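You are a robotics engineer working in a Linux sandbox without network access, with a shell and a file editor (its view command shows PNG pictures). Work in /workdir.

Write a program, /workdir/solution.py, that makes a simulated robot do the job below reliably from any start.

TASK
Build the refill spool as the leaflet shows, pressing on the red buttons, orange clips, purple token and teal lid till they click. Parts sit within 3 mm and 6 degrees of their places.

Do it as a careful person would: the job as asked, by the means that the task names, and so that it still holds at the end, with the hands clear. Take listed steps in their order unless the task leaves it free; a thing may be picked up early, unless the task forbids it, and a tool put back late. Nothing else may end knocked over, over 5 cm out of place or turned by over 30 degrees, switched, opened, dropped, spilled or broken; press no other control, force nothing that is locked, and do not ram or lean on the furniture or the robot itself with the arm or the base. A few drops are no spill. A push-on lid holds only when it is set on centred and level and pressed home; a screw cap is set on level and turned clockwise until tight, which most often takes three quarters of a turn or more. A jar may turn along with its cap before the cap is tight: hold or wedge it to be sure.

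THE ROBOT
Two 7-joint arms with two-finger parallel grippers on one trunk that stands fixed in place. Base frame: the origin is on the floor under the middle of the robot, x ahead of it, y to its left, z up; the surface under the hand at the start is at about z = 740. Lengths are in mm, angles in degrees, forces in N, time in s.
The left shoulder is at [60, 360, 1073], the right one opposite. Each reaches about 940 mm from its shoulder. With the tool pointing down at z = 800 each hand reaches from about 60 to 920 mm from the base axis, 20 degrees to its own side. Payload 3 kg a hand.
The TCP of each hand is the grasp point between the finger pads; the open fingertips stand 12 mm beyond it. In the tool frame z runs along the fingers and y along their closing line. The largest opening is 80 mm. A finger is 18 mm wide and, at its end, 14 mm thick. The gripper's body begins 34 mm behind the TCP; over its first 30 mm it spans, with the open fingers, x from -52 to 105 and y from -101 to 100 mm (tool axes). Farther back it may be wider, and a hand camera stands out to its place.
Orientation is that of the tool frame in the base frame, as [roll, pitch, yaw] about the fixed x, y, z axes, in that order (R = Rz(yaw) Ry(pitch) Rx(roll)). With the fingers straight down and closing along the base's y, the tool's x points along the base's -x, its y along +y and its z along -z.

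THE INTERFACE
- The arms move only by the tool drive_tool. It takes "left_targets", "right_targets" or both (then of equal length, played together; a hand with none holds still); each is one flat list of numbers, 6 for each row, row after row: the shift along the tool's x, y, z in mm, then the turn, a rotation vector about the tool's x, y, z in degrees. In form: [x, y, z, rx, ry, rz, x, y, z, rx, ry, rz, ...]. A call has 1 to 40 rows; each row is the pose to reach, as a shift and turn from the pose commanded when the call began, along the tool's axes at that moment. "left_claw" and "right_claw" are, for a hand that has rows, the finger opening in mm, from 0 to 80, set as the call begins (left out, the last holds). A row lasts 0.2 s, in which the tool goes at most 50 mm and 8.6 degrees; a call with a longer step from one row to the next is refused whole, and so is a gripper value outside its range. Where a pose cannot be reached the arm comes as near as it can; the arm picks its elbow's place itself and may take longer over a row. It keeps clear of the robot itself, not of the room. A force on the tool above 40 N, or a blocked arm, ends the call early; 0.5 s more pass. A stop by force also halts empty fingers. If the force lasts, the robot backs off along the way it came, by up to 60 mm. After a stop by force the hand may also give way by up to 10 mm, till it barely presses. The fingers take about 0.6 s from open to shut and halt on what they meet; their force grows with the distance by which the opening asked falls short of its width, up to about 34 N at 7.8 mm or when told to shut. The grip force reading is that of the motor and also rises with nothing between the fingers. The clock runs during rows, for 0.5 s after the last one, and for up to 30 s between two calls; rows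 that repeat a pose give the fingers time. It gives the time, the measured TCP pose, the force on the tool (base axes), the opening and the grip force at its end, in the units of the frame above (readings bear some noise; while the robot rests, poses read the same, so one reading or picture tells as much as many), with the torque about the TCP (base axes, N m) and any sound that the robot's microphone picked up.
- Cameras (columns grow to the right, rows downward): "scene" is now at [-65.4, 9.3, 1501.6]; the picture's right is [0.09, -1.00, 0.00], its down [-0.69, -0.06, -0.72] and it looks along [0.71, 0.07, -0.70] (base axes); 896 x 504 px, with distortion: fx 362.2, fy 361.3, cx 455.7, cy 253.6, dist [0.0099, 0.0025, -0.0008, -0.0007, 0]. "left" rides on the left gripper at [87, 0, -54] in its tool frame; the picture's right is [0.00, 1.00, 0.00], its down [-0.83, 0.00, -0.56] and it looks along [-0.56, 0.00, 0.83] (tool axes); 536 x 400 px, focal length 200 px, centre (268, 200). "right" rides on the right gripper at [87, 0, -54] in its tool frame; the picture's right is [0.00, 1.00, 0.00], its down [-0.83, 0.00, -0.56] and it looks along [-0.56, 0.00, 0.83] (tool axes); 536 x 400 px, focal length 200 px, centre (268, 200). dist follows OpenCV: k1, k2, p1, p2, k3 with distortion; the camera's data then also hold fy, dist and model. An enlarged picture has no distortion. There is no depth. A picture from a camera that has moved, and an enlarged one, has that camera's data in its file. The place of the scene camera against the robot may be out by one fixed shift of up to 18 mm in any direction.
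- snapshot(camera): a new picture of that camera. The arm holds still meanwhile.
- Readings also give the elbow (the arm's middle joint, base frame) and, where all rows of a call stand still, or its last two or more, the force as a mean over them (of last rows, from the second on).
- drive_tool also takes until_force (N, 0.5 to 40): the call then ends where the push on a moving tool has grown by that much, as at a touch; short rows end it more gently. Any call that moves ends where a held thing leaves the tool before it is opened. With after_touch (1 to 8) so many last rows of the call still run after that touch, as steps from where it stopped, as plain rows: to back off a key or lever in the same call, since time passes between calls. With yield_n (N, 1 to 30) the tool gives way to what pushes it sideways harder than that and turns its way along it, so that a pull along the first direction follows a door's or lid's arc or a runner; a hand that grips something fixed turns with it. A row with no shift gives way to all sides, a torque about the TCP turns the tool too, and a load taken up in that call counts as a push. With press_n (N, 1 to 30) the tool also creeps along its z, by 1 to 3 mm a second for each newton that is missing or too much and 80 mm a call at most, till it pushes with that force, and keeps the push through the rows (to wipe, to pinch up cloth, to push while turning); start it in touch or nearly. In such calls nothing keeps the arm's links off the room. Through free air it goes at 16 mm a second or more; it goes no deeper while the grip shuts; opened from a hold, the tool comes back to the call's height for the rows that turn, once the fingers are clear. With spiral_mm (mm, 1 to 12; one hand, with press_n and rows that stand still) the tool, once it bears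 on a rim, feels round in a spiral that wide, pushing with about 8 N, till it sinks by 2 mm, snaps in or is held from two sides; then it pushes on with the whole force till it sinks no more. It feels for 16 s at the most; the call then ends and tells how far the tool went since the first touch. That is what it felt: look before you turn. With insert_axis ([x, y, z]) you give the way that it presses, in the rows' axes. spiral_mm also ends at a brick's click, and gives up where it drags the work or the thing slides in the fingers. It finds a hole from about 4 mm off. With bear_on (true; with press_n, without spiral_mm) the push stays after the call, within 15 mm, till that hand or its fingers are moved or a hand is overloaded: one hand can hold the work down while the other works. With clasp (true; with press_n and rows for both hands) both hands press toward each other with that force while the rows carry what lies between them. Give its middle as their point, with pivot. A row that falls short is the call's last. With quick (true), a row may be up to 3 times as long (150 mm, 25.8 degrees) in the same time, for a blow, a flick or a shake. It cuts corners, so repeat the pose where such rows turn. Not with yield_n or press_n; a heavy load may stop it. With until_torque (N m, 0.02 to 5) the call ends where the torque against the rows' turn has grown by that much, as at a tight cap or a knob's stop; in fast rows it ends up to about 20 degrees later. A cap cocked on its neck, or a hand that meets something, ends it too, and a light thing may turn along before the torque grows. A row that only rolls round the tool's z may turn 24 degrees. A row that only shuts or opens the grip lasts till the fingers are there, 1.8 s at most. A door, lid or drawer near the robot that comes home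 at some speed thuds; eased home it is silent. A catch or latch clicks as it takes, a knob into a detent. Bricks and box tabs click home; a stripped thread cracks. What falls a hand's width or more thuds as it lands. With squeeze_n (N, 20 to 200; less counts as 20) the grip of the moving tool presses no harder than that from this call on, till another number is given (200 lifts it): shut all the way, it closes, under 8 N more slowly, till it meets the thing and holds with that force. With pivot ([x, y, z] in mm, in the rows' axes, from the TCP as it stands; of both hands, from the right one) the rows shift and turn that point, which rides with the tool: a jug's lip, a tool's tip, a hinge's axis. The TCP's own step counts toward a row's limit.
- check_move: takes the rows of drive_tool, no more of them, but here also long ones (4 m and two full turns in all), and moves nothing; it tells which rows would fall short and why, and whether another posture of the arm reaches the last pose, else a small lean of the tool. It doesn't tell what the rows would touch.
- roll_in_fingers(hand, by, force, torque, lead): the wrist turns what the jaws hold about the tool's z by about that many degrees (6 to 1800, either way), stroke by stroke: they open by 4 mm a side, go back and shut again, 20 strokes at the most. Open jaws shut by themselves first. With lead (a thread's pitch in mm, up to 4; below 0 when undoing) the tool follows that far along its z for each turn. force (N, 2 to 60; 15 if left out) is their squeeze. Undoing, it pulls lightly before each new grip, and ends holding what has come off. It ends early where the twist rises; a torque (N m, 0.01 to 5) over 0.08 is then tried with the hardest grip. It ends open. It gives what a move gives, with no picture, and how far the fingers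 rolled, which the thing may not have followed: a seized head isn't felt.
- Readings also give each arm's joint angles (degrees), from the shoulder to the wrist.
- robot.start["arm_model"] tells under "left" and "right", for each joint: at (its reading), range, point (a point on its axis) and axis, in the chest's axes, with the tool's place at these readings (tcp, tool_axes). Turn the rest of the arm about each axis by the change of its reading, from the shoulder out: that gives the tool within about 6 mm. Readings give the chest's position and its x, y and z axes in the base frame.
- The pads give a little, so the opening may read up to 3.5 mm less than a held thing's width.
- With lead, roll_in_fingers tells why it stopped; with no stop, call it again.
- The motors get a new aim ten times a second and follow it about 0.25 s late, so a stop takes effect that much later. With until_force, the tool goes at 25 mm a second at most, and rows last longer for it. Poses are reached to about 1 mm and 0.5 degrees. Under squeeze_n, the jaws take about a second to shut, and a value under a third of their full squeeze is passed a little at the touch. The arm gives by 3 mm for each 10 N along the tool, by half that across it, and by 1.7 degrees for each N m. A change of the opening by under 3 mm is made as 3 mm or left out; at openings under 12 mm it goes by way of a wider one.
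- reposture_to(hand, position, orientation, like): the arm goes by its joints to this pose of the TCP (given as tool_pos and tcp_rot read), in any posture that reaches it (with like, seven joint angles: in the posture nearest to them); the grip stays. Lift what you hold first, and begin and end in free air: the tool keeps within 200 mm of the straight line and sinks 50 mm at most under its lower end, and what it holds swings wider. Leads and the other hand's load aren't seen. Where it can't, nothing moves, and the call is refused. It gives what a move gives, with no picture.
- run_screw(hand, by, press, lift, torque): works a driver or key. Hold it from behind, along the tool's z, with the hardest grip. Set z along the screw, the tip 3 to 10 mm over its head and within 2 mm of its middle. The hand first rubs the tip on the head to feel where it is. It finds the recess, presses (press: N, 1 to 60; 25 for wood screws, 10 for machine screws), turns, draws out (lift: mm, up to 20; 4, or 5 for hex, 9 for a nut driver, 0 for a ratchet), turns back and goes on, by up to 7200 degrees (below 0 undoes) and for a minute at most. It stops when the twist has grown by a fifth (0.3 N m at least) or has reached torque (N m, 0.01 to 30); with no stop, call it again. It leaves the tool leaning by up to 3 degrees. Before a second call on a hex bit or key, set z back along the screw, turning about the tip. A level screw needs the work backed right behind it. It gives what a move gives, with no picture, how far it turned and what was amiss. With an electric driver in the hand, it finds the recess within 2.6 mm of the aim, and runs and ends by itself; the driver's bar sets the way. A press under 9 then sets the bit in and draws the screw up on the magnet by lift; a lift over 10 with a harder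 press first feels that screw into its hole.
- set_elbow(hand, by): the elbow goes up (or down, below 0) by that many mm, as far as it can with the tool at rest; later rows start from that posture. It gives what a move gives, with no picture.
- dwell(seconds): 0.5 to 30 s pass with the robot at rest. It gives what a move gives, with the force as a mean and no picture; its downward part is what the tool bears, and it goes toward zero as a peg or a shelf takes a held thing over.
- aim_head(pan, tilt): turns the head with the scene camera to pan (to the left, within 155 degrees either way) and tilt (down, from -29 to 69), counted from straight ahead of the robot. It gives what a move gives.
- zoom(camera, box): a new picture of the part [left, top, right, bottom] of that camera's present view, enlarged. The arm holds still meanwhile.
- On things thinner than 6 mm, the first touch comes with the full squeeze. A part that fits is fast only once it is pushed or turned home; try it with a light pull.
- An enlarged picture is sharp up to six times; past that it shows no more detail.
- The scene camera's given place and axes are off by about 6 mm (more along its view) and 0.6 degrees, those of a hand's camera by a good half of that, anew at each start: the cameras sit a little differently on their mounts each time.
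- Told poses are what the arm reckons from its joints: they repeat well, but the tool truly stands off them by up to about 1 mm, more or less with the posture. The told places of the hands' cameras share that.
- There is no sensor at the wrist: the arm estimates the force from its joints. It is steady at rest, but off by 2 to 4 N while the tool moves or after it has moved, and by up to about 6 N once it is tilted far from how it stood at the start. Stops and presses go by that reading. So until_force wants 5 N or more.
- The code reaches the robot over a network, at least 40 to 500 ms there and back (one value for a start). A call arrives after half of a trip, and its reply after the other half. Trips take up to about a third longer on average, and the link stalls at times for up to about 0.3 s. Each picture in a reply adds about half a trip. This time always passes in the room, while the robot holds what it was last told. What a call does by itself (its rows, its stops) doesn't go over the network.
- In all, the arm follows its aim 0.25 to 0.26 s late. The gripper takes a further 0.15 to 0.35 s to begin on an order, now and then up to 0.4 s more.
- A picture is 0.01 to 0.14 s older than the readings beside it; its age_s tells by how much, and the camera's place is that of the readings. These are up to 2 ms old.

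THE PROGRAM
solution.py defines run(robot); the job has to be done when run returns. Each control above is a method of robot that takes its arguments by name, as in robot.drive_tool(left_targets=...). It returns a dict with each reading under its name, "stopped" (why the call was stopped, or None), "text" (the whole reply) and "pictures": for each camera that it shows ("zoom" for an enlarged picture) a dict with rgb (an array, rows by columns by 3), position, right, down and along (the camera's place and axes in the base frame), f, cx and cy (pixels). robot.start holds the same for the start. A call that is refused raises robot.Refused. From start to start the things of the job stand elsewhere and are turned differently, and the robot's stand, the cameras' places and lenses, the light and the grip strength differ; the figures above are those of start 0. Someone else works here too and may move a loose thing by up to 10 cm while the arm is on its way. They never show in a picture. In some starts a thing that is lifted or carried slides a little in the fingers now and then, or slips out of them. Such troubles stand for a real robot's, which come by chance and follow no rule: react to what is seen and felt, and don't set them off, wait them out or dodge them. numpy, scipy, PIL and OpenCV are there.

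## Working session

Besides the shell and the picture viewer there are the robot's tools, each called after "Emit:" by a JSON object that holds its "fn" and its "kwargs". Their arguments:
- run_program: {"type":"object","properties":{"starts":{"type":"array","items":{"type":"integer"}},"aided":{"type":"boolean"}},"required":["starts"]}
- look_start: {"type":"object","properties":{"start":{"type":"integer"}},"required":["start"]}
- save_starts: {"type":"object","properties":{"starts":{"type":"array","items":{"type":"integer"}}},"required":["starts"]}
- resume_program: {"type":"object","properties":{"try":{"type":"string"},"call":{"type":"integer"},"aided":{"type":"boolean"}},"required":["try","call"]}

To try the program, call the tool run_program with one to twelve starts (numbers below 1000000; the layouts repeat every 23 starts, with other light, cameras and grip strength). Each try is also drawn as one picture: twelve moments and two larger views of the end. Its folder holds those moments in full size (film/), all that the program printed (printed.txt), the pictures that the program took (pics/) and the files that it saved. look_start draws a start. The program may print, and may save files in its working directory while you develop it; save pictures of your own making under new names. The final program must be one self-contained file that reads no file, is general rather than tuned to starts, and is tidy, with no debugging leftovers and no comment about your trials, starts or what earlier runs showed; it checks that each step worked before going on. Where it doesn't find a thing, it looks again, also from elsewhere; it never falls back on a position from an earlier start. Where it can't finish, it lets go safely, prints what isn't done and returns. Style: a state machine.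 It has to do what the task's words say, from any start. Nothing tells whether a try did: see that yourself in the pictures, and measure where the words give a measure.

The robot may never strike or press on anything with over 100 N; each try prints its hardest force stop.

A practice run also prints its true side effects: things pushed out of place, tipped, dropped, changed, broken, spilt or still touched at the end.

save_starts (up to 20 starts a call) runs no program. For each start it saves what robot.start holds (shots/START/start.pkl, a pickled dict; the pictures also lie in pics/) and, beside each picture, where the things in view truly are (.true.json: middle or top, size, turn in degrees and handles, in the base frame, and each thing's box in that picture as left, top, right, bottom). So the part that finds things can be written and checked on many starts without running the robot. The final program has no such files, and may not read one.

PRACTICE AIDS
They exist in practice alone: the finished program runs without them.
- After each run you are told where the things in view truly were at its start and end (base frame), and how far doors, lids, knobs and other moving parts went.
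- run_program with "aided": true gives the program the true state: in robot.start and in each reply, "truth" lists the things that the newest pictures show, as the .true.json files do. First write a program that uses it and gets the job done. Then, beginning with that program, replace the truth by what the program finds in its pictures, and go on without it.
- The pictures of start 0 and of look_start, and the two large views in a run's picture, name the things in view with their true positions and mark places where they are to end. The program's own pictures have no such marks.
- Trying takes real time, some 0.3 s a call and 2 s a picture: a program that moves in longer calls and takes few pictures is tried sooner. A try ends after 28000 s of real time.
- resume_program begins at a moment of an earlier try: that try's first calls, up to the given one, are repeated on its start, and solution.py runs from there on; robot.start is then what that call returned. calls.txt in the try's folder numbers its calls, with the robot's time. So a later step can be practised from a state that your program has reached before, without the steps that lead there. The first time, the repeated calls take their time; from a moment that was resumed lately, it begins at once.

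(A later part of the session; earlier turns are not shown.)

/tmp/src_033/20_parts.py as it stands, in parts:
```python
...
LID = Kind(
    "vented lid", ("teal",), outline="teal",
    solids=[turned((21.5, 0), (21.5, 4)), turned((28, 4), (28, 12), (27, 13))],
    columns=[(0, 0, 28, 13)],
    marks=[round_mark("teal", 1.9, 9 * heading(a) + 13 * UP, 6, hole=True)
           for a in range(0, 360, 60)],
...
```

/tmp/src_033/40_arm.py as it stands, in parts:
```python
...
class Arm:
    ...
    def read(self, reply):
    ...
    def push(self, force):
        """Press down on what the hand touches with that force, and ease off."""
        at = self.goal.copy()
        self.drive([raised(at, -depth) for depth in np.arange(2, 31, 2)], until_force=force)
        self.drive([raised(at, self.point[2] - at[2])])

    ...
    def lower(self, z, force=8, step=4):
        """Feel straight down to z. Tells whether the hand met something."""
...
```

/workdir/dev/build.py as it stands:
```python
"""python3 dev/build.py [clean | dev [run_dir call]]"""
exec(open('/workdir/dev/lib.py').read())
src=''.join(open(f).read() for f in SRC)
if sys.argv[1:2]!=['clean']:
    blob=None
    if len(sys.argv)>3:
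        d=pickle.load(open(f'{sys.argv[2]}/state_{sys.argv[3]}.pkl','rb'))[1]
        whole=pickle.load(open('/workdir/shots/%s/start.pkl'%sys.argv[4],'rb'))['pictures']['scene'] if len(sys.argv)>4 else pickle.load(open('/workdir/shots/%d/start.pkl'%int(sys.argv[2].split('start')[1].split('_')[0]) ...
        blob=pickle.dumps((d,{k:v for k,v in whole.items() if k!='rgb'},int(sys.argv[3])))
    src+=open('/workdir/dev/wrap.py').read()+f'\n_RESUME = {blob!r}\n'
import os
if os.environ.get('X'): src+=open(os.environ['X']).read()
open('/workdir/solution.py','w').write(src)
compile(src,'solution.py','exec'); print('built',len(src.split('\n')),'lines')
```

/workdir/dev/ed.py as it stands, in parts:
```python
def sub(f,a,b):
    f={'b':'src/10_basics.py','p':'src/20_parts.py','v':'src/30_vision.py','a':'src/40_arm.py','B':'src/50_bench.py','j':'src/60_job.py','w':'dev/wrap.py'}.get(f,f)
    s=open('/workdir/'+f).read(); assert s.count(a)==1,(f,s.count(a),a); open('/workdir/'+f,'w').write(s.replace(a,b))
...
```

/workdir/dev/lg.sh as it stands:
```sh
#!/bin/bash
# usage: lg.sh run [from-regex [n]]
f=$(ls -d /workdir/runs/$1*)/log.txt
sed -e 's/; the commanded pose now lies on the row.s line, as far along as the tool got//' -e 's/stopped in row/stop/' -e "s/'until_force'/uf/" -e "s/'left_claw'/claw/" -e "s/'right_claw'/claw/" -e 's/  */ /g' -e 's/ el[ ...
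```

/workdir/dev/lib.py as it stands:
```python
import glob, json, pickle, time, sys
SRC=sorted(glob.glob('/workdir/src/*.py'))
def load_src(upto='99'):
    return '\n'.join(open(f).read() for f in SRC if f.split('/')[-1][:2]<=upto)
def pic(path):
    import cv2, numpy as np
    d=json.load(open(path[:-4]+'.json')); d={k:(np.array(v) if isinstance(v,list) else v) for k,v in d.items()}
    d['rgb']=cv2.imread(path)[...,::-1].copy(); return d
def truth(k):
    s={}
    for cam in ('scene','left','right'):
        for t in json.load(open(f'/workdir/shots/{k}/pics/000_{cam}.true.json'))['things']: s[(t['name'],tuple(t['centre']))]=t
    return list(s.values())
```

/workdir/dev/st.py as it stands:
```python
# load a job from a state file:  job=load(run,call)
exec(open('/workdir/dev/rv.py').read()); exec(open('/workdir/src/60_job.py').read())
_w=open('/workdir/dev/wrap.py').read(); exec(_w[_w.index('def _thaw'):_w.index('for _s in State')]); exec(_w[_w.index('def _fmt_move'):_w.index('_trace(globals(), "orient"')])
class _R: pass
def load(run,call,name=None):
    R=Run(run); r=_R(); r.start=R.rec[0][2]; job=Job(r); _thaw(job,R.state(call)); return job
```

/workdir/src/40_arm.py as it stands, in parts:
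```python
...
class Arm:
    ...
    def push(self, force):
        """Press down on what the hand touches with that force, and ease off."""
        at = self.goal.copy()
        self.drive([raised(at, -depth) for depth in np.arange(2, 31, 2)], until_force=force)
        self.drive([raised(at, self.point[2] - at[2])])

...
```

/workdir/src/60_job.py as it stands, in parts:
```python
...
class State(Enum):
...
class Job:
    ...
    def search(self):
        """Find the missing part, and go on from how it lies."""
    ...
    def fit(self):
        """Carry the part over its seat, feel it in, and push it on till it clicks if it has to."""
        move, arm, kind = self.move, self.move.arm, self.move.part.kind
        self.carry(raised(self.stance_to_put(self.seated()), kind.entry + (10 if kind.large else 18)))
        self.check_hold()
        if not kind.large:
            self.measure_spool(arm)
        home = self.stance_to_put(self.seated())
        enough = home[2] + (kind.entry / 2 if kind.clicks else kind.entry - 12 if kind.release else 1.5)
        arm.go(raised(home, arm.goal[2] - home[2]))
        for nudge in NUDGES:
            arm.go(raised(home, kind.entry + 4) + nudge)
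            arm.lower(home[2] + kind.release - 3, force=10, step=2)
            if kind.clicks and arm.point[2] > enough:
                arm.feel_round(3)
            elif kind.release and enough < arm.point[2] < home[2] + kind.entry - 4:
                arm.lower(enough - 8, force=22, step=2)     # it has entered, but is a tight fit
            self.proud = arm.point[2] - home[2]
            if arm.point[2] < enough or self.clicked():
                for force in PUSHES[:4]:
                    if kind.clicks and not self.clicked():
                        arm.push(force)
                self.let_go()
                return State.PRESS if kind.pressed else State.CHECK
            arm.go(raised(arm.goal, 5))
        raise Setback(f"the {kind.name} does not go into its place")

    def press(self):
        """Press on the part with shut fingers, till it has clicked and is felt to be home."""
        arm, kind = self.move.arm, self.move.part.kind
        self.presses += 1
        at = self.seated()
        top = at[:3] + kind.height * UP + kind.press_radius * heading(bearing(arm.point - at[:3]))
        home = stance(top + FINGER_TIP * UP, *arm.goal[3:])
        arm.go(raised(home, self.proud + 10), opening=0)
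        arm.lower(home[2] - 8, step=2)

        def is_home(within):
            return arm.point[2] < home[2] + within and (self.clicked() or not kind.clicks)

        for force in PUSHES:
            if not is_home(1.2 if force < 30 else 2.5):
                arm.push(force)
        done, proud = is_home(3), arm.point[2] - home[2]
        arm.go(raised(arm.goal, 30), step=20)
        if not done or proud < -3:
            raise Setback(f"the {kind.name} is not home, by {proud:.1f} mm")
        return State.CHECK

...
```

```bash
cd /workdir && W=220 dev/lg.sh 033_start124 "#446 t727" 48; for r in 033_start122 033_start138 033_start141 028_start98; do echo == $r; W=200 dev/lg.sh $r "== fit.*cartridge" 60 | awk '/== check/{exit} {print}' | grep "uf\|== press" | cut -c1-120; done
```

```text
 #446 t727 l n5 {uf: 22} [713.9 44.5 861. ] yaw120.4 F [-1.7 2. 14.3] w 13.0 
 #447 t728 l n4 [713.7 44.6 861. ] yaw120.4 F [1.4 0.1 6.2] w 13.0 
 #448 t730 l n4 [714.4 45.5 874. ] yaw123.0 F [ 1.3 1.1 -1.8] w 13.0 
 #449 t732 l n19 {uf: 10} [715.5 43.9 861.1] yaw123.0 F [1.4 1.1 1.7] w 13.0 stop 11 (left hand): FORCE
 #450 t734 l n13 {uf: 10} [715.6 44.9 860.8] yaw123.0 F [1.2 1.1 2.1] w 13.0 stop 4 (left hand): FORCE
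 #451 t735 l n1 {claw: 24.0} [715.6 44.9 860.8] yaw123.0 F [1.2 1.1 1.9] w 23.9 
 #452 t737 l n5 [715.2 44.7 900.5] yaw123.0 F [ 0.3 1.7 -0.5] w 23.9 
 fit: proud 46.8 (1.3s)
== press #452 t737 silica gel cartridge
 #453 t738 l n4 {claw: 0.0} [712.9 45. 879.6] yaw123.5 F [ 0.6 -1.1 -0.1] w 0.0 
 #454 t740 l n33 {uf: 8} [712.8 44.9 871.7] yaw123.5 F [ 0.2 -1.5 1.1] w 0.0 stop 7 (left hand): FORCE
 #455 t741 l n29 {uf: 8} [713. 44.8 871.6] yaw123.5 F [-0.2 -1.4 0.9] w 0.0 stop 4 (left hand): FORCE
 #456 t743 l n15 {uf: 15} [713.8 45.3 870.1] yaw123.5 F [ 0.3 -0.9 1.1] w 0.0 stop 7 (left hand): FORCE
 #457 t744 l n1 [712.7 44.9 870.3] yaw123.5 F [ 0.1 -0.7 1.2] w 0.0 
 #458 t748 l n15 {uf: 22} [714. 44.3 856.9] yaw123.5 F [1.8 0.8 4.8] w 0.0 stop 15 (left hand): FORCE
 #459 t748 l n1 [713.4 44.7 856.8] yaw123.5 F [ 2.7 -0.3 5.1] w 0.0 
 #460 t751 l n15 {uf: 22} [713.6 44.8 854.2] yaw123.5 F [1.6 0.5 2.7] w 0.0 stop 9 (left hand): FORCE
 #461 t752 l n1 [712.5 45.6 855.6] yaw123.5 F [1.3 0.5 1.8] w 0.0 
 #462 t755 l n15 {uf: 30} [713.4 44.9 845.3] yaw123.5 F [-0.7 0.5 6.4] w 0.0 stop 14 (left hand): FORCE
 #463 t756 l n1 [713.4 44.9 845.3] yaw123.5 F [-1. 0.7 7.2] w 0.0 
 #464 t759 l n15 {uf: 30} [712.8 45.2 843.5] yaw123.7 F [0.8 0.2 3.8] w 0.0 stop 10 (left hand): FORCE
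 #465 t759 l n1 [712.6 45.2 843.5] yaw123.1 F [ 0. -0.3 3.6] w 0.0 
 #466 t763 l n15 {uf: 38} [713.5 44.8 824.4] yaw123.2 F [-5.2 3.4 23.4] w 0.0 
 #467 t764 l n1 [713. 44.8 824.5] yaw123.2 F [1.6 0.8 6.8] w 0.0 
 #468 t766 l n5 [713.2 44.9 854. ] yaw123.2 F [-0.4 -0.6 -0.4] w 0.0 
== check #468 t766 silica gel cartridge
 #469 t767 l n4 {claw: 80.0} [713. 45.2 885.6] yaw123.2 F [ 0. 0.3 -0.2] w 79.9 
 locate: spool q0.94 [714.2 44.33 740.5 -71.95] d [ 1.25 -0.73 0. -0.41] 
 refine: silica gel cartridge q0.96 [715.92 42.67 758. 3.05 0. 0. ] d [ 1.72 -1.66 0. 0. 0. 0. ] 
== survey #471 t767 silica gel cartridge
 #472 t769 l n4 [712.9 45.1 890.6] yaw123.1 F [ 0.5 0.4 -0.5] w 79.9 
 #473 t773 l n17 [ 379. 549.3 1000.6] yaw-179.9 F [ 0.5 -0.3 -0.4] w 79.9 
 locate: spool q0.78 [713.73 44.97 740.5 -71.72] d [-0.47 0.64 0. 0.23] 
== plan #475 t773 
 plan: State.PICK vented lid [ 735.41 -337.5 740.5 -36.46] right grip(270,0,0) w56 lean 0+0 -> [714.2 44.33 812.5 -11.95] seat=True cost 2.7 
== pick #475 t773 vented lid
 #476 t776 r n13 {claw: 72.0} [ 735. -336.2 890.7] yaw-126.3 F [-0.8 -0.3 1.1] w 72.0 
 #477 t778 r n5 [ 735.2 -337.3 832.6] yaw-126.3 F [-0.7 0.2 0.4] w 72.0 
 locate: vented lid q0.99 [ 734.86 -337.53 740.5 -36.43] d [-0.54 -0.03 0. 0.03] 
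 #479 t780 r n5 [ 735.4 -336.6 777.9] yaw-126.4 F [-1.8 -1.8 0.8] w 72.0 
 refine: vented lid q0.98 [ 734.72 -337.69 740.5 -36.37 0. 0. ] d [-0.15 -0.16 0. 0.05 0. 0. ] 
 #481 t782 r n6 {uf: 8} [ 735. -337.2 757.6] yaw-126.4 F [-1.4 -1.3 0.8] w 72.0 
 #482 t784 r n1 {claw: 0.0} [ 734.9 -337.3 757.7] yaw-126.4 F [-1.4 -0.9 0.6] w 54.4 
 refine: vented lid q0.95 [ -0.1 -0.68 -17.38 -269.95 0. -0.53] d [-0.31 -0.68 -0.18 0.08 0. -0.53] 
== fit #483 t784 vented lid
 route: lift [15. 15. 15. 15. 15. 45. 69. 91. 94.] len 421 of 383 
 #484 t786 r n4 [ 735. -337.3 773. ] yaw-126.4 F [-0.4 0.2 -0.9] w 54.4 
 #485 t790 r n18 [713.8 44.5 851.7] yaw-102.0 F [-0.7 -0.9 -0.5] w 54.4 
== 033_start122
 #428 t674 l n20 {uf: 10} [720.4 44.2 865.4] yaw146.3 F [-2.8 -0.6 2. ] w 12.9 stop 11 (left hand): FORCE
 #429 t675 l n15 {uf: 10} [720.5 44.4 864.3] yaw146.3 F [-0.7 -1.3 0.5] w 12.9 stop 6 (left hand): FORCE
 #430 t677 l n14 {uf: 10} [720.4 44.2 863.9] yaw146.3 F [-0.4 -1.1 1.4] w 12.9 stop 6 (left hand): FORCE
 #431 t679 l n6 {uf: 22} [721.4 43.5 860.7] yaw146.3 F [-1.9 0.2 13.5] w 12.9 
== press #433 t682 silica gel cartridge
 #435 t685 l n33 {uf: 8} [721.2 43.8 870.8] yaw146.3 F [-1. -0.3 2.8] w 0.0 stop 8 (left hand): FORCE
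 #436 t687 l n28 {uf: 8} [721.5 43.7 870.8] yaw146.3 F [-0.5 -0.4 1.5] w 0.0 stop 4 (left hand): FORCE
 #437 t690 l n15 {uf: 15} [720.9 43.9 859.3] yaw146.3 F [ 0.2 -0.5 1.4] w 0.0 stop 12 (left hand): FORCE
 #439 t694 l n15 {uf: 22} [721.1 44. 836.9] yaw146.3 F [-6.9 2.9 14.6] w 0.0 
 #441 t698 l n15 {uf: 22} [721. 44.3 823.7] yaw146.3 F [-1.7 -0.7 1.2] w 0.0 stop 14 (left hand): FORCE
== 033_start138
 #417 t797 l n20 {uf: 10} [730.4 43.5 859.9] yaw112.5 F [-1. 0.7 1.1] w 12.7 stop 12 (left hand): FORCE
 #418 t799 l n12 {uf: 10} [730.8 43.2 858.3] yaw112.4 F [-0.9 -1.1 0.6] w 12.7 stop 6 (left hand): FORCE
 #419 t800 l n11 {uf: 10} [730.6 43.1 857.2] yaw112.4 F [-0.5 -1.3 0. ] w 12.7 stop 5 (left hand): FORCE
 #420 t802 l n11 {uf: 10} [730.5 43.1 856.6] yaw112.4 F [ 0.5 -1. 0.4] w 12.7 stop 5 (left hand): FORCE
== press #422 t806 silica gel cartridge
 #424 t809 l n31 {uf: 8} [730.1 43.2 866.4] yaw112.4 F [ 0.4 -0.1 2.5] w 0.0 stop 7 (left hand): FORCE
 #425 t811 l n26 {uf: 8} [730.5 42.9 866.4] yaw112.4 F [-0.6 -1.1 2.3] w 0.0 stop 4 (left hand): FORCE
 #426 t815 l n15 {uf: 15} [730. 43.6 844. ] yaw112.5 F [ 1. -1. 2.4] w 0.0 stop 15 (left hand): FORCE
 #428 t819 l n15 {uf: 22} [729.9 43.4 843.5] yaw112.5 F [ 0.5 -0.9 1.5] w 0.0 stop 7 (left hand): FORCE
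 #430 t824 l n15 {uf: 22} [730.4 43.2 823.1] yaw112.4 F [-7.7 2.6 19.8] w 0.0 
== 033_start141
 #397 t714 l n20 {uf: 10} [718. 40.4 863.2] yaw128.0 F [ 0. 1.3 -1.8] w 12.9 stop 11 (left hand): FORCE
 #398 t716 l n14 {uf: 10} [718.1 40.7 862.6] yaw128.0 F [ 0.1 1.2 -1.5] w 12.9 stop 5 (left hand): FORCE
 #399 t718 l n6 {uf: 22} [718.2 41.1 858.9] yaw128.0 F [-0.9 1.6 9. ] w 12.9 
== press #401 t721 silica gel cartridge
 #403 t725 l n32 {uf: 8} [718. 41.7 868.9] yaw128.0 F [-0.1 1.4 -0.7] w 0.0 stop 9 (left hand): FORCE
 #404 t727 l n27 {uf: 8} [718. 41.7 868.9] yaw128.0 F [ 0. 1.5 -0.2] w 0.0 stop 4 (left hand): FORCE
 #405 t731 l n15 {uf: 15} [718.1 41.5 845.9] yaw128.1 F [-2.2 2.5 9.9] w 0.0 
 #407 t735 l n15 {uf: 22} [719. 41.5 823.2] yaw128.0 F [-1.7 1.5 10.1] w 0.0 
== 028_start98
 #423 t742 l n20 {uf: 10} [720.4 44. 860. ] yaw120.4 F [-0.7 0.9 0.4] w 13.0 stop 12 (left hand): FORCE
 #424 t743 l n12 {uf: 10} [720.2 43.6 859.9] yaw120.4 F [-0.8 1.2 1.3] w 13.0 stop 5 (left hand): FORCE
== press #426 t746 silica gel cartridge
 #428 t750 l n33 {uf: 8} [720.4 44.5 869.8] yaw120.4 F [0.9 2.1 0.9] w 0.0 stop 9 (left hand): FORCE
 #429 t752 l n28 {uf: 8} [720.2 44.3 869.6] yaw120.4 F [1.2 1.8 0.4] w 0.0 stop 4 (left hand): FORCE
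 #430 t755 l n15 {uf: 15} [720.4 44.7 851.5] yaw120.4 F [0.8 2.1 0.6] w 0.0 stop 15 (left hand): FORCE
 #432 t759 l n15 {uf: 22} [720.5 44.3 843.1] yaw120.5 F [0.6 2.4 2.1] w 0.0 stop 12 (left hand): FORCE
 #434 t762 l n15 {uf: 22} [720.2 44.8 842.9] yaw120.5 F [0.1 2.3 1.5] w 0.0 stop 7 (left hand): FORCE
 #436 t767 l n15 {uf: 30} [720.5 44.6 822.8] yaw120.5 F [-5.5 5.5 17.9] w 0.0 
```

```bash
cd /workdir && cat > /tmp/e9.py <<'EOF'
exec(open('/workdir/dev/ed.py').read())
sub('a','np.arange(2, 31, 2)], until_force=force)','np.arange(2, 71, 2)], until_force=force)')
sub('j','''            if not is_home(1.2 if force < 30 else 2.5):
                arm.push(force)
''','''            before = np.inf
            while home[2] - 3 < arm.point[2] < before - 2 and not is_home(1.2 if force < 30 else 2.5):
                before = arm.point[2]
                arm.push(force)
''')
sub('j','''kind.entry - 12 if kind.release else 1.5)''','''kind.entry - 4 if kind.release else 1.5)''')
sub('j','''            elif kind.release and enough < arm.point[2] < home[2] + kind.entry - 4:
                arm.lower(enough - 8, force=22, step=2)     # it has entered, but is a tight fit
''','''            elif kind.release and enough - 8 < arm.point[2] < enough:
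                arm.lower(enough - 20, force=25, step=2)    # it has entered, but is a tight fit
''')
EOF
python3 /tmp/e9.py; sed -n '/    def fit(self)/,/    def check(self)/p' src/60_job.py; grep -n "== survey\|== pick.*cartridge" runs/033_start124/log.txt | grep -B1 "pick.*cartridge"
```

```text
    def fit(self):
        """Carry the part over its seat, feel it in, and push it on till it clicks if it has to."""
        move, arm, kind = self.move, self.move.arm, self.move.part.kind
        self.carry(raised(self.stance_to_put(self.seated()), kind.entry + (10 if kind.large else 18)))
        self.check_hold()
        if not kind.large:
            self.measure_spool(arm)
        home = self.stance_to_put(self.seated())
        enough = home[2] + (kind.entry / 2 if kind.clicks else kind.entry - 4 if kind.release else 1.5)
        arm.go(raised(home, arm.goal[2] - home[2]))
        for nudge in NUDGES:
            arm.go(raised(home, kind.entry + 4) + nudge)
            arm.lower(home[2] + kind.release - 3, force=10, step=2)
            if kind.clicks and arm.point[2] > enough:
                arm.feel_round(3)
            elif kind.release and enough - 8 < arm.point[2] < enough:
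                arm.lower(enough - 20, force=25, step=2)    # it has entered, but is a tight fit
            self.proud = arm.point[2] - home[2]
            if arm.point[2] < enough or self.clicked():
                for force in PUSHES[:4]:
                    if kind.clicks and not self.clicked():
                        arm.push(force)
                self.let_go()
                return State.PRESS if kind.pressed else State.CHECK
            arm.go(raised(arm.goal, 5))
        raise Setback(f"the {kind.name} does not go into its place")

    def press(self):
        """Press on the part with shut fingers, till it has clicked and is felt to be home."""
        arm, kind = self.move.arm, self.move.part.kind
        self.presses += 1
        at = self.seated()
        top = at[:3] + kind.height * UP + kind.press_radius * heading(bearing(arm.point - at[:3]))
        home = stance(top + FINGER_TIP * UP, *arm.goal[3:])
        arm.go(raised(home, self.proud + 10), opening=0)
        arm.lower(home[2] - 8, step=2)

        def is_home(within):
            return arm.point[2] < home[2] + within and (self.clicked() or not kind.clicks)

        for force in PUSHES:
            before = np.inf
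            while home[2] - 3 < arm.point[2] < before - 2 and not is_home(1.2 if force < 30 else 2.5):
                before = arm.point[2]
                arm.push(force)
        done, proud = is_home(3), arm.point[2] - home[2]
        arm.go(raised(arm.goal, 30), step=20)
        if not done or proud < -3:
            raise Setback(f"the {kind.name} is not home, by {proud:.1f} mm")
        return State.CHECK

    def check(self):
670:== survey #377 t609 drier sleeve
680:== pick #381 t614 silica gel cartridge
698:== survey #394 t640 silica gel cartridge
709:== pick #399 t649 silica gel cartridge
```

```bash
cd /workdir && sed -i 's/kind.entry - 4 if kind.release else 1.5/kind.entry - 5 if kind.release else 1.5/' src/60_job.py && cat dev/x_stop.py && X=dev/x_stop.py python3 dev/build.py dev runs/033_start124 394 9; sed -n '394,396p' runs/033_start124/calls.txt | cut -c1-150
```

```text
# experiment: stop once the collar is on
_plan = Job.plan
def _short_plan(job):
    if any(p.kind is COLLAR for p in job.bench.fitted): return State.DONE
    return _plan(job)
Job.plan = _short_plan
built 2027 lines
394 640.0 s drive_tool
395 641.6 s drive_tool
396 647.7 s drive_tool
```

```bash
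cd /workdir && cat > dev/x_stop2.py <<'EOF'

# experiment: stop once the lid is on
_plan = Job.plan
def _short_plan(job):
    if any(p.kind is LID for p in job.bench.fitted): return State.DONE
    return _plan(job)
Job.plan = _short_plan
EOF
X=dev/x_stop2.py python3 dev/build.py dev runs/033_start124 394 9
```

```text
built 2027 lines
```

Emit:
{"fn": "resume_program", "kwargs": {"try": "033_start124", "call": 394}}

```text
start 124: the program ran to its end; ended at 756 s after 76 calls; force stops 0; side effects: none; picture: runs/034_start124/film.png
truly, at the start (base frame, mm): post flange middle [775.0, 109.0, 771.0], turned -102.0 degrees; hub stave middle [604.0, 246.0, 763.0], turned -100.0 degrees; hub stave middle [602.0, 296.0, 763.0], turned -90.0 degrees; hub stave middle [630.0, 369.0, 763.0], turned -76.0 degrees; hub stave middle [612.0, 444.0, 763.0], turned -67.0 degrees; refill coil middle [780.0, 332.0, 762.0], turned -111.0 degrees; collar flange middle [826.0, -150.0, 748.0], turned -89.0 degrees; drier sleeve middle [700.0, 492.0, 771.0], turned -69.0 degrees; silica gel cartridge middle [924.0, 394.0, 766.0], turned -108.0 degrees; lock button middle [598.0, 175.0, 746.0], turned -101.0 degrees; lock button middle [656.0, -90.0, 746.0], turned -69.0 degrees; lock button middle [610.0, -52.0, 746.0], turned -125.0 degrees; lock button middle [617.0, -98.0, 746.0], turned -118.0 degrees; vented lid middle [735.0, -338.0, 746.0], turned -96.0 degrees; strand clip middle [595.0, -167.0, 746.0], turned -111.0 degrees; strand clip middle [643.0, -229.0, 746.0], turned -74.0 degrees
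truly, at the end (base frame, mm): post flange middle [713.0, 45.0, 771.0], turned -72.0 degrees; hub stave middle [701.0, 80.0, 767.0], turned 108.0 degrees; hub stave middle [748.0, 57.0, 767.0], turned 18.0 degrees; hub stave middle [678.0, 33.0, 767.0], turned -162.0 degrees; hub stave middle [724.0, 10.0, 767.0], turned -71.0 degrees; refill coil middle [712.0, 45.0, 766.0], turned -163.0 degrees; collar flange middle [714.0, 45.0, 798.0], turned -72.0 degrees; drier sleeve middle [714.0, 45.0, 785.0], turned -66.0 degrees; silica gel cartridge middle [715.0, 45.0, 784.0], turned -102.0 degrees; lock button middle [725.0, 7.0, 801.0], turned -98.0 degrees; lock button middle [700.0, 83.0, 801.0], turned -66.0 degrees; lock button middle [751.0, 58.0, 801.0], turned 178.0 degrees; lock button middle [675.0, 33.0, 801.0], turned -146.0 degrees; vented lid middle [714.0, 45.0, 819.0], turned -72.0 degrees; strand clip middle [595.0, -167.0, 746.0], turned -111.0 degrees; strand clip middle [643.0, -229.0, 746.0], turned -74.0 degrees
fitted 13 of 16
```

```bash
cd /workdir && W=200 dev/lg.sh 034_start124 "== fit.*cartridge" 36
```

```text
== fit #407 t660 silica gel cartridge
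 route: lift [15. 15. 15. 15. 15. 40. 69. 91. 94.] len 400 of 360 
 #408 t662 l n4 [816.5 388.9 811.5] yaw120.1 F [ 0.5 -0.8 -1.4] w 13.0 
 #409 t666 l n18 [714.7 44.7 890.8] yaw123.5 F [-0.4 1.5 -0.4] w 13.0 
 stayed: q0.62
 stayed: q0.61
 locate: spool q0.91 [713. 44.94 740.5 -71.54] d [-0.18 0.05 0. 0.02] 
 #412 t668 l n4 [713.5 45. 891.5] yaw123.5 F [-0.1 0.9 -0.7] w 13.0 
 #413 t669 l n4 [713.6 45.1 876.8] yaw123.5 F [ 1.3 -0.5 0.9] w 13.0 
 #414 t672 l n20 {uf: 10} [714.1 44.3 865.3] yaw123.6 F [ 1.8 -0.1 3.3] w 13.0 stop 10 (left hand): FORCE
 #415 t674 l n15 {uf: 10} [713.4 44.5 865.1] yaw123.6 F [2.1 0. 2.4] w 13.0 stop 5 (left hand): FORCE
 #416 t676 l n9 {uf: 25} [715.4 42.9 859.2] yaw123.5 F [ 0.6 -2. 19.3] w 13.0 
 #417 t677 l n1 {claw: 24.0} [715.2 43. 859.1] yaw123.5 F [ 1.1 -1.1 1.7] w 23.8 
 #418 t679 l n5 [713. 44.5 888.1] yaw123.5 F [ 0.7 0.5 -0.2] w 23.8 
 fit: proud 45.1 
== press #418 t679 silica gel cartridge
 #419 t680 l n4 {claw: 0.0} [712.7 44.5 877.9] yaw123.5 F [0.9 0.9 1.2] w 0.0 
 #420 t683 l n32 {uf: 8} [713. 45.1 869.2] yaw123.5 F [1.8 1. 2.2] w 0.0 stop 8 (left hand): FORCE
 #421 t684 l n28 {uf: 8} [713.3 44.9 869.2] yaw123.5 F [2.1 0.7 1.7] w 0.0 stop 4 (left hand): FORCE
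 #422 t686 l n35 {uf: 15} [713.8 44.9 868.7] yaw123.5 F [3.1 0.2 1. ] w 0.0 stop 7 (left hand): FORCE
 #423 t687 l n1 [713.4 44.6 868.8] yaw123.5 F [3.5 0. 0.2] w 0.0 
 #424 t691 l n35 {uf: 22} [714. 44.4 840.4] yaw123.5 F [ 0.4 1.2 -0.2] w 0.0 stop 21 (left hand): FORCE
 #425 t692 l n1 [713.5 45.5 840.5] yaw123.5 F [-0.1 0.9 -0.4] w 0.0 
 #426 t695 l n35 {uf: 22} [713.6 44.8 837. ] yaw123.5 F [ 0.3 0.5 -0.2] w 0.0 stop 9 (left hand): FORCE
 #427 t695 l n1 [713.8 45. 837.6] yaw123.5 F [ 0.5 0.5 -0.6] w 0.0 
 #428 t698 l n35 {uf: 22} [713.2 44.4 835.6] yaw123.5 F [0.1 0.4 0.6] w 0.0 stop 8 (left hand): FORCE
 #429 t698 l n1 [713.2 44.4 835.8] yaw123.5 F [0.1 0.4 0.6] w 0.0 
 #430 t700 l n35 {uf: 22} [713.6 45. 834.6] yaw123.5 F [ 0.5 -0.5 0.4] w 0.0 stop 7 (left hand): FORCE
 #431 t701 l n1 [713.5 45.2 834.7] yaw123.5 F [ 0.5 -0.6 0.5] w 0.0 
 #432 t705 l n35 {uf: 30} [714.3 44.8 823.4] yaw123.5 F [ 1. -0.6 3.5] w 0.0 stop 15 (left hand): FORCE
 #433 t706 l n1 [713.6 45.3 823.4] yaw123.5 F [ 1.7 -1.4 3.7] w 0.0 
 #434 t707 l n5 [713. 45.4 852.3] yaw123.5 F [ 0.2 -1.4 -0.8] w 0.0 
== check #434 t707 silica gel cartridge
 #435 t709 l n4 {claw: 80.0} [712.9 45.3 885.9] yaw123.5 F [ 0.7 0.1 -0.7] w 79.9 
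 locate: spool q0.92 [714.37 43.65 740.5 -72.15] d [ 1.37 -1.29 0. -0.61] 
 refine: silica gel cartridge q0.79 [715.47 42.93 758. 2.85 0. 0. ] d [ 1.1 -0.72 0. 0. 0. 0. ] 
```

```bash
cd /workdir && cat dev/x_drop.py; cat dev/t_sim.py | head -60; for r in runs/02[1-9]_* runs/03[23]_*; do [ -f $r/printed.txt ] && echo "$(basename $r) $(grep -c 'slipped out' $r/printed.txt) $(grep -c 'slid in' $r/printed.txt) $(grep -c 'moved\|not where' $r/printed.txt) $(tail -1 $r/printed.txt | cut -c1-20)"; done | awk '{k=substr($1,1,3); n[k]++; d[k]+=$2; s[k]+=$3; m[k]+=($4>0); f[k]+=($6!=16)} END{for(k in n) print k,n[k],"drops",d[k],"slides",s[k],"moved",m[k],"incomplete",f[k]}' | sort
```

```text
# experiment: let go of each part once, somewhere on its way to the spool
_rng = np.random.default_rng(int(_tm.time() * 1000) % 99991)
_dropped = {}
_carry = Job.carry
def _drop_carry(job, end):
    move, arm = job.move, job.move.arm; kind = move.part.kind
    if move.seat and _dropped.get(kind, 0) < 1 + (kind in (STAVE, BUTTON)) and _rng.random() < _CHANCE:
        _dropped[kind] = _dropped.get(kind, 0) + 1
        way = job.bench.route(move, job.held, end)
        d = norm(way[:, :2] - job.bench.base.at[:2]); near = np.flatnonzero(d < 110 + kind.radius)
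        k = max(2, _rng.integers(near[0] if len(near) else 2, len(way) + 1))
        arm.go(way[0], step=30); arm.follow(way[1:k], step=30)
        _log("DROP", kind.name, "at", job.in_hand()[:3] - job.bench.base.at[:3], "k", k)
        arm.set_fingers(move.opening()); arm.slipped = True
        raise Setback("test drop")
    _carry(job, end)
Job.carry = _drop_carry
_CHANCE = 0.5
# planner-level simulation with one displaced target:  t_sim.py seed samples layout...
exec(open('/workdir/dev/st.py').read())
exec(_w[_w.index('def _freeze'):_w.index('def _thaw')])
import copy as _c
def first_pick(k):
    for d in sorted(glob.glob('/workdir/runs/02*_start*'),reverse=True)+sorted(glob.glob('/workdir/runs/01[89]*_start*'),reverse=True):
        if int(d.split('start')[1].split('_')[0])%23==k and os.path.exists(d+'/log.txt'):
            m=re.search(r'== pick #(\d+)',open(d+'/log.txt').read())
            if m and os.path.exists(f'{d}/state_{m.group(1)}.pkl') and '== measure #0' in open(d+'/log.txt').read():
                job=load(d,int(m.group(1)))
                if len(job.bench.loose)==16: return job,d
def step(job,rng):
    b=job.bench
    try: s=job.plan()
    except Setback: return 'noway'
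    if s is State.DONE: return 'done'
    return 'move'
def do(job,rng):
    b,m=job.bench,job.move
    if m.seat: b.loose.remove(m.part); b.seats.remove(m.seat); b.fitted.append(m.seat)
    else: m.part.at=pose(*m.goal[:2]+rng.normal(0,0.8,2),b.table,m.goal[3]+rng.normal(0,1))
def displaced(b,part,rng):
    obst=b.obstacles(without=part)
    for _ in range(50):
        at=part.at+pose(*(rng.uniform(60,100)*heading(rng.uniform(0,360))),rng.uniform(-40,40)*(part.kind.oblong))
        if b.inside(at)>part.kind.radius+10 and gaps(at[None,:3],obst).min()>part.kind.radius+5 and min(norm((at[:3]-a.shoulder)[:2]) for a in b.arms)<900: return at
if __name__=='__main__':
  rng=np.random.default_rng(int(sys.argv[1])); N=int(sys.argv[2])
  for k in map(int,sys.argv[3:]):
    job,d=first_pick(k); job.site=None; snaps=[]; t0=time.time()
    while True:
        snap=_c.deepcopy(_freeze(job)); r=step(job,rng)
        if r!='move' or len(snaps)>40: break
        b=job.bench; snap['site']=job.site
        snaps.append((snap,-1 if job.move.part is b.base else b.loose.index(job.move.part),job.move.seat is not None)); do(job,rng)
    print('layout',k,d[14:],r,len(snaps),'steps %.0fs'%(time.time()-t0),flush=True)
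    for i,(snap,idx,seat) in enumerate(snaps):
        for n in range(N*(2 if idx<0 or snap['loose'][idx][0] in (COIL.name,COLLAR.name) else 1)):
            _thaw(job,_c.deepcopy(snap)); b=job.bench; part=b.base if idx<0 else b.loose[idx]
            at=displaced(b,part,rng)
            if at is None: continue
            old=part.at; part.at=at; case=_c.deepcopy(_freeze(job)); t0=time.time(); bad=0; count=0; extra=0; worst=0
            while True:
                t1=time.time(); r=step(job,rng); count+=1; worst=max(worst,time.time()-t1)
                if r=='noway':
                    bad+=1
                    if bad>1: break
                    continue
                if r=='done' or count>40: break
                extra+=not job.move.seat; do(job,rng)
                if seat and not extra and part not in b.loose: r='done'; break
            if r!='done' or extra>6 or worst>25:
                f=f'/tmp/case_{sys.argv[1]}_{k}_{i}_{n}.pkl'; pickle.dump((d,case),open(f,'wb'))
                print('  ',r,'step',i,part.kind.name,old[:2].round(),'->',at[:4].round(),'next',b.seats[0].kind.name if b.seats else '','extra',extra,'worst %.0fs'%worst,f,flush=True)
021 1 drops 0 slides 0 moved 0 incomplete 0
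022 3 drops 0 slides 0 moved 2 incomplete 3
023 4 drops 1 slides 2 moved 0 incomplete 0
024 4 drops 1 slides 1 moved 1 incomplete 3
025 4 drops 0 slides 0 moved 2 incomplete 2
026 4 drops 0 slides 0 moved 0 incomplete 3
027 12 drops 2 slides 0 moved 6 incomplete 1
028 12 drops 2 slides 0 moved 4 incomplete 0
029 3 drops 0 slides 0 moved 1 incomplete 3
032 12 drops 5 slides 2 moved 4 incomplete 2
033 12 drops 1 slides 1 moved 0 incomplete 0
```

```bash
cd /workdir && for r in runs/0[12]*_* runs/03[23]_*; do [ -f $r/log.txt ] || continue; grep -q "slipped out" $r/log.txt || continue; python3 - $r <<'EOF'
import sys,re,numpy as np
L=open(sys.argv[1]+'/log.txt').read().split('\n')
plan=None
for i,l in enumerate(L):
    if l.startswith('  plan:'): plan=l
    if l.startswith('=='): st=l
    if 'SETBACK a part has slipped' in l:
        m=re.search(r'PICK (.*?) \[([^\]]*)\].*-> \[([^\]]*)\] seat=(\w+)',plan)
        j=max(k for k in range(i) if re.match(r'\s+#\d+ t',L[k]))
        p=np.array(re.search(r'\[([^\]]*)\] yaw',L[j]).group(1).split(),float); a=np.array(m.group(2).split(),float); b=np.array(m.group(3).split(),float)
        print(sys.argv[1][5:],m.group(1),m.group(4),st.split()[1],'from start %.0f to goal %.0f z %.0f'%(np.hypot(*(p-a[:3])[:2]),np.hypot(*(p-b[:3])[:2]),p[2]-740),re.search(r' n\d+',L[j]).group(0),re.search(r'row \d+',L[j]).group(0) if 'row' in L[j] else '')
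EOF
done
```

```text
023_start25 refill coil True fit from start 204 to goal 61 z 114  n19 row 11
024_start31 hub stave True fit from start 244 to goal 2 z 81  n33 row 12
027_start77 drier sleeve True fit from start 253 to goal 206 z 82  n20 row 10
027_start78 silica gel cartridge True fit from start 227 to goal 167 z 86  n18 row 9
028_start57 hub stave True fit from start 162 to goal 203 z 61  n27 row 12
028_start57 drier sleeve True fit from start 214 to goal 211 z 83  n19 row 9
032_start102 drier sleeve True fit from start 260 to goal 210 z 82  n20 row 10
032_start103 strand clip True fit from start 91 to goal 68 z 68  n10 row 5
032_start116 silica gel cartridge True fit from start 138 to goal 259 z 72  n18 row 6
032_start117 collar flange True fit from start 0 to goal 200 z 66  n5 row 5
032_start121 hub stave True fit from start 79 to goal 358 z 84  n29 row 6
033_start139 vented lid True fit from start 172 to goal 223 z 31  n18 row 7
```

```bash
cd /workdir && X=dev/x_drop.py python3 dev/build.py dev
```

```text
built 2039 lines
```

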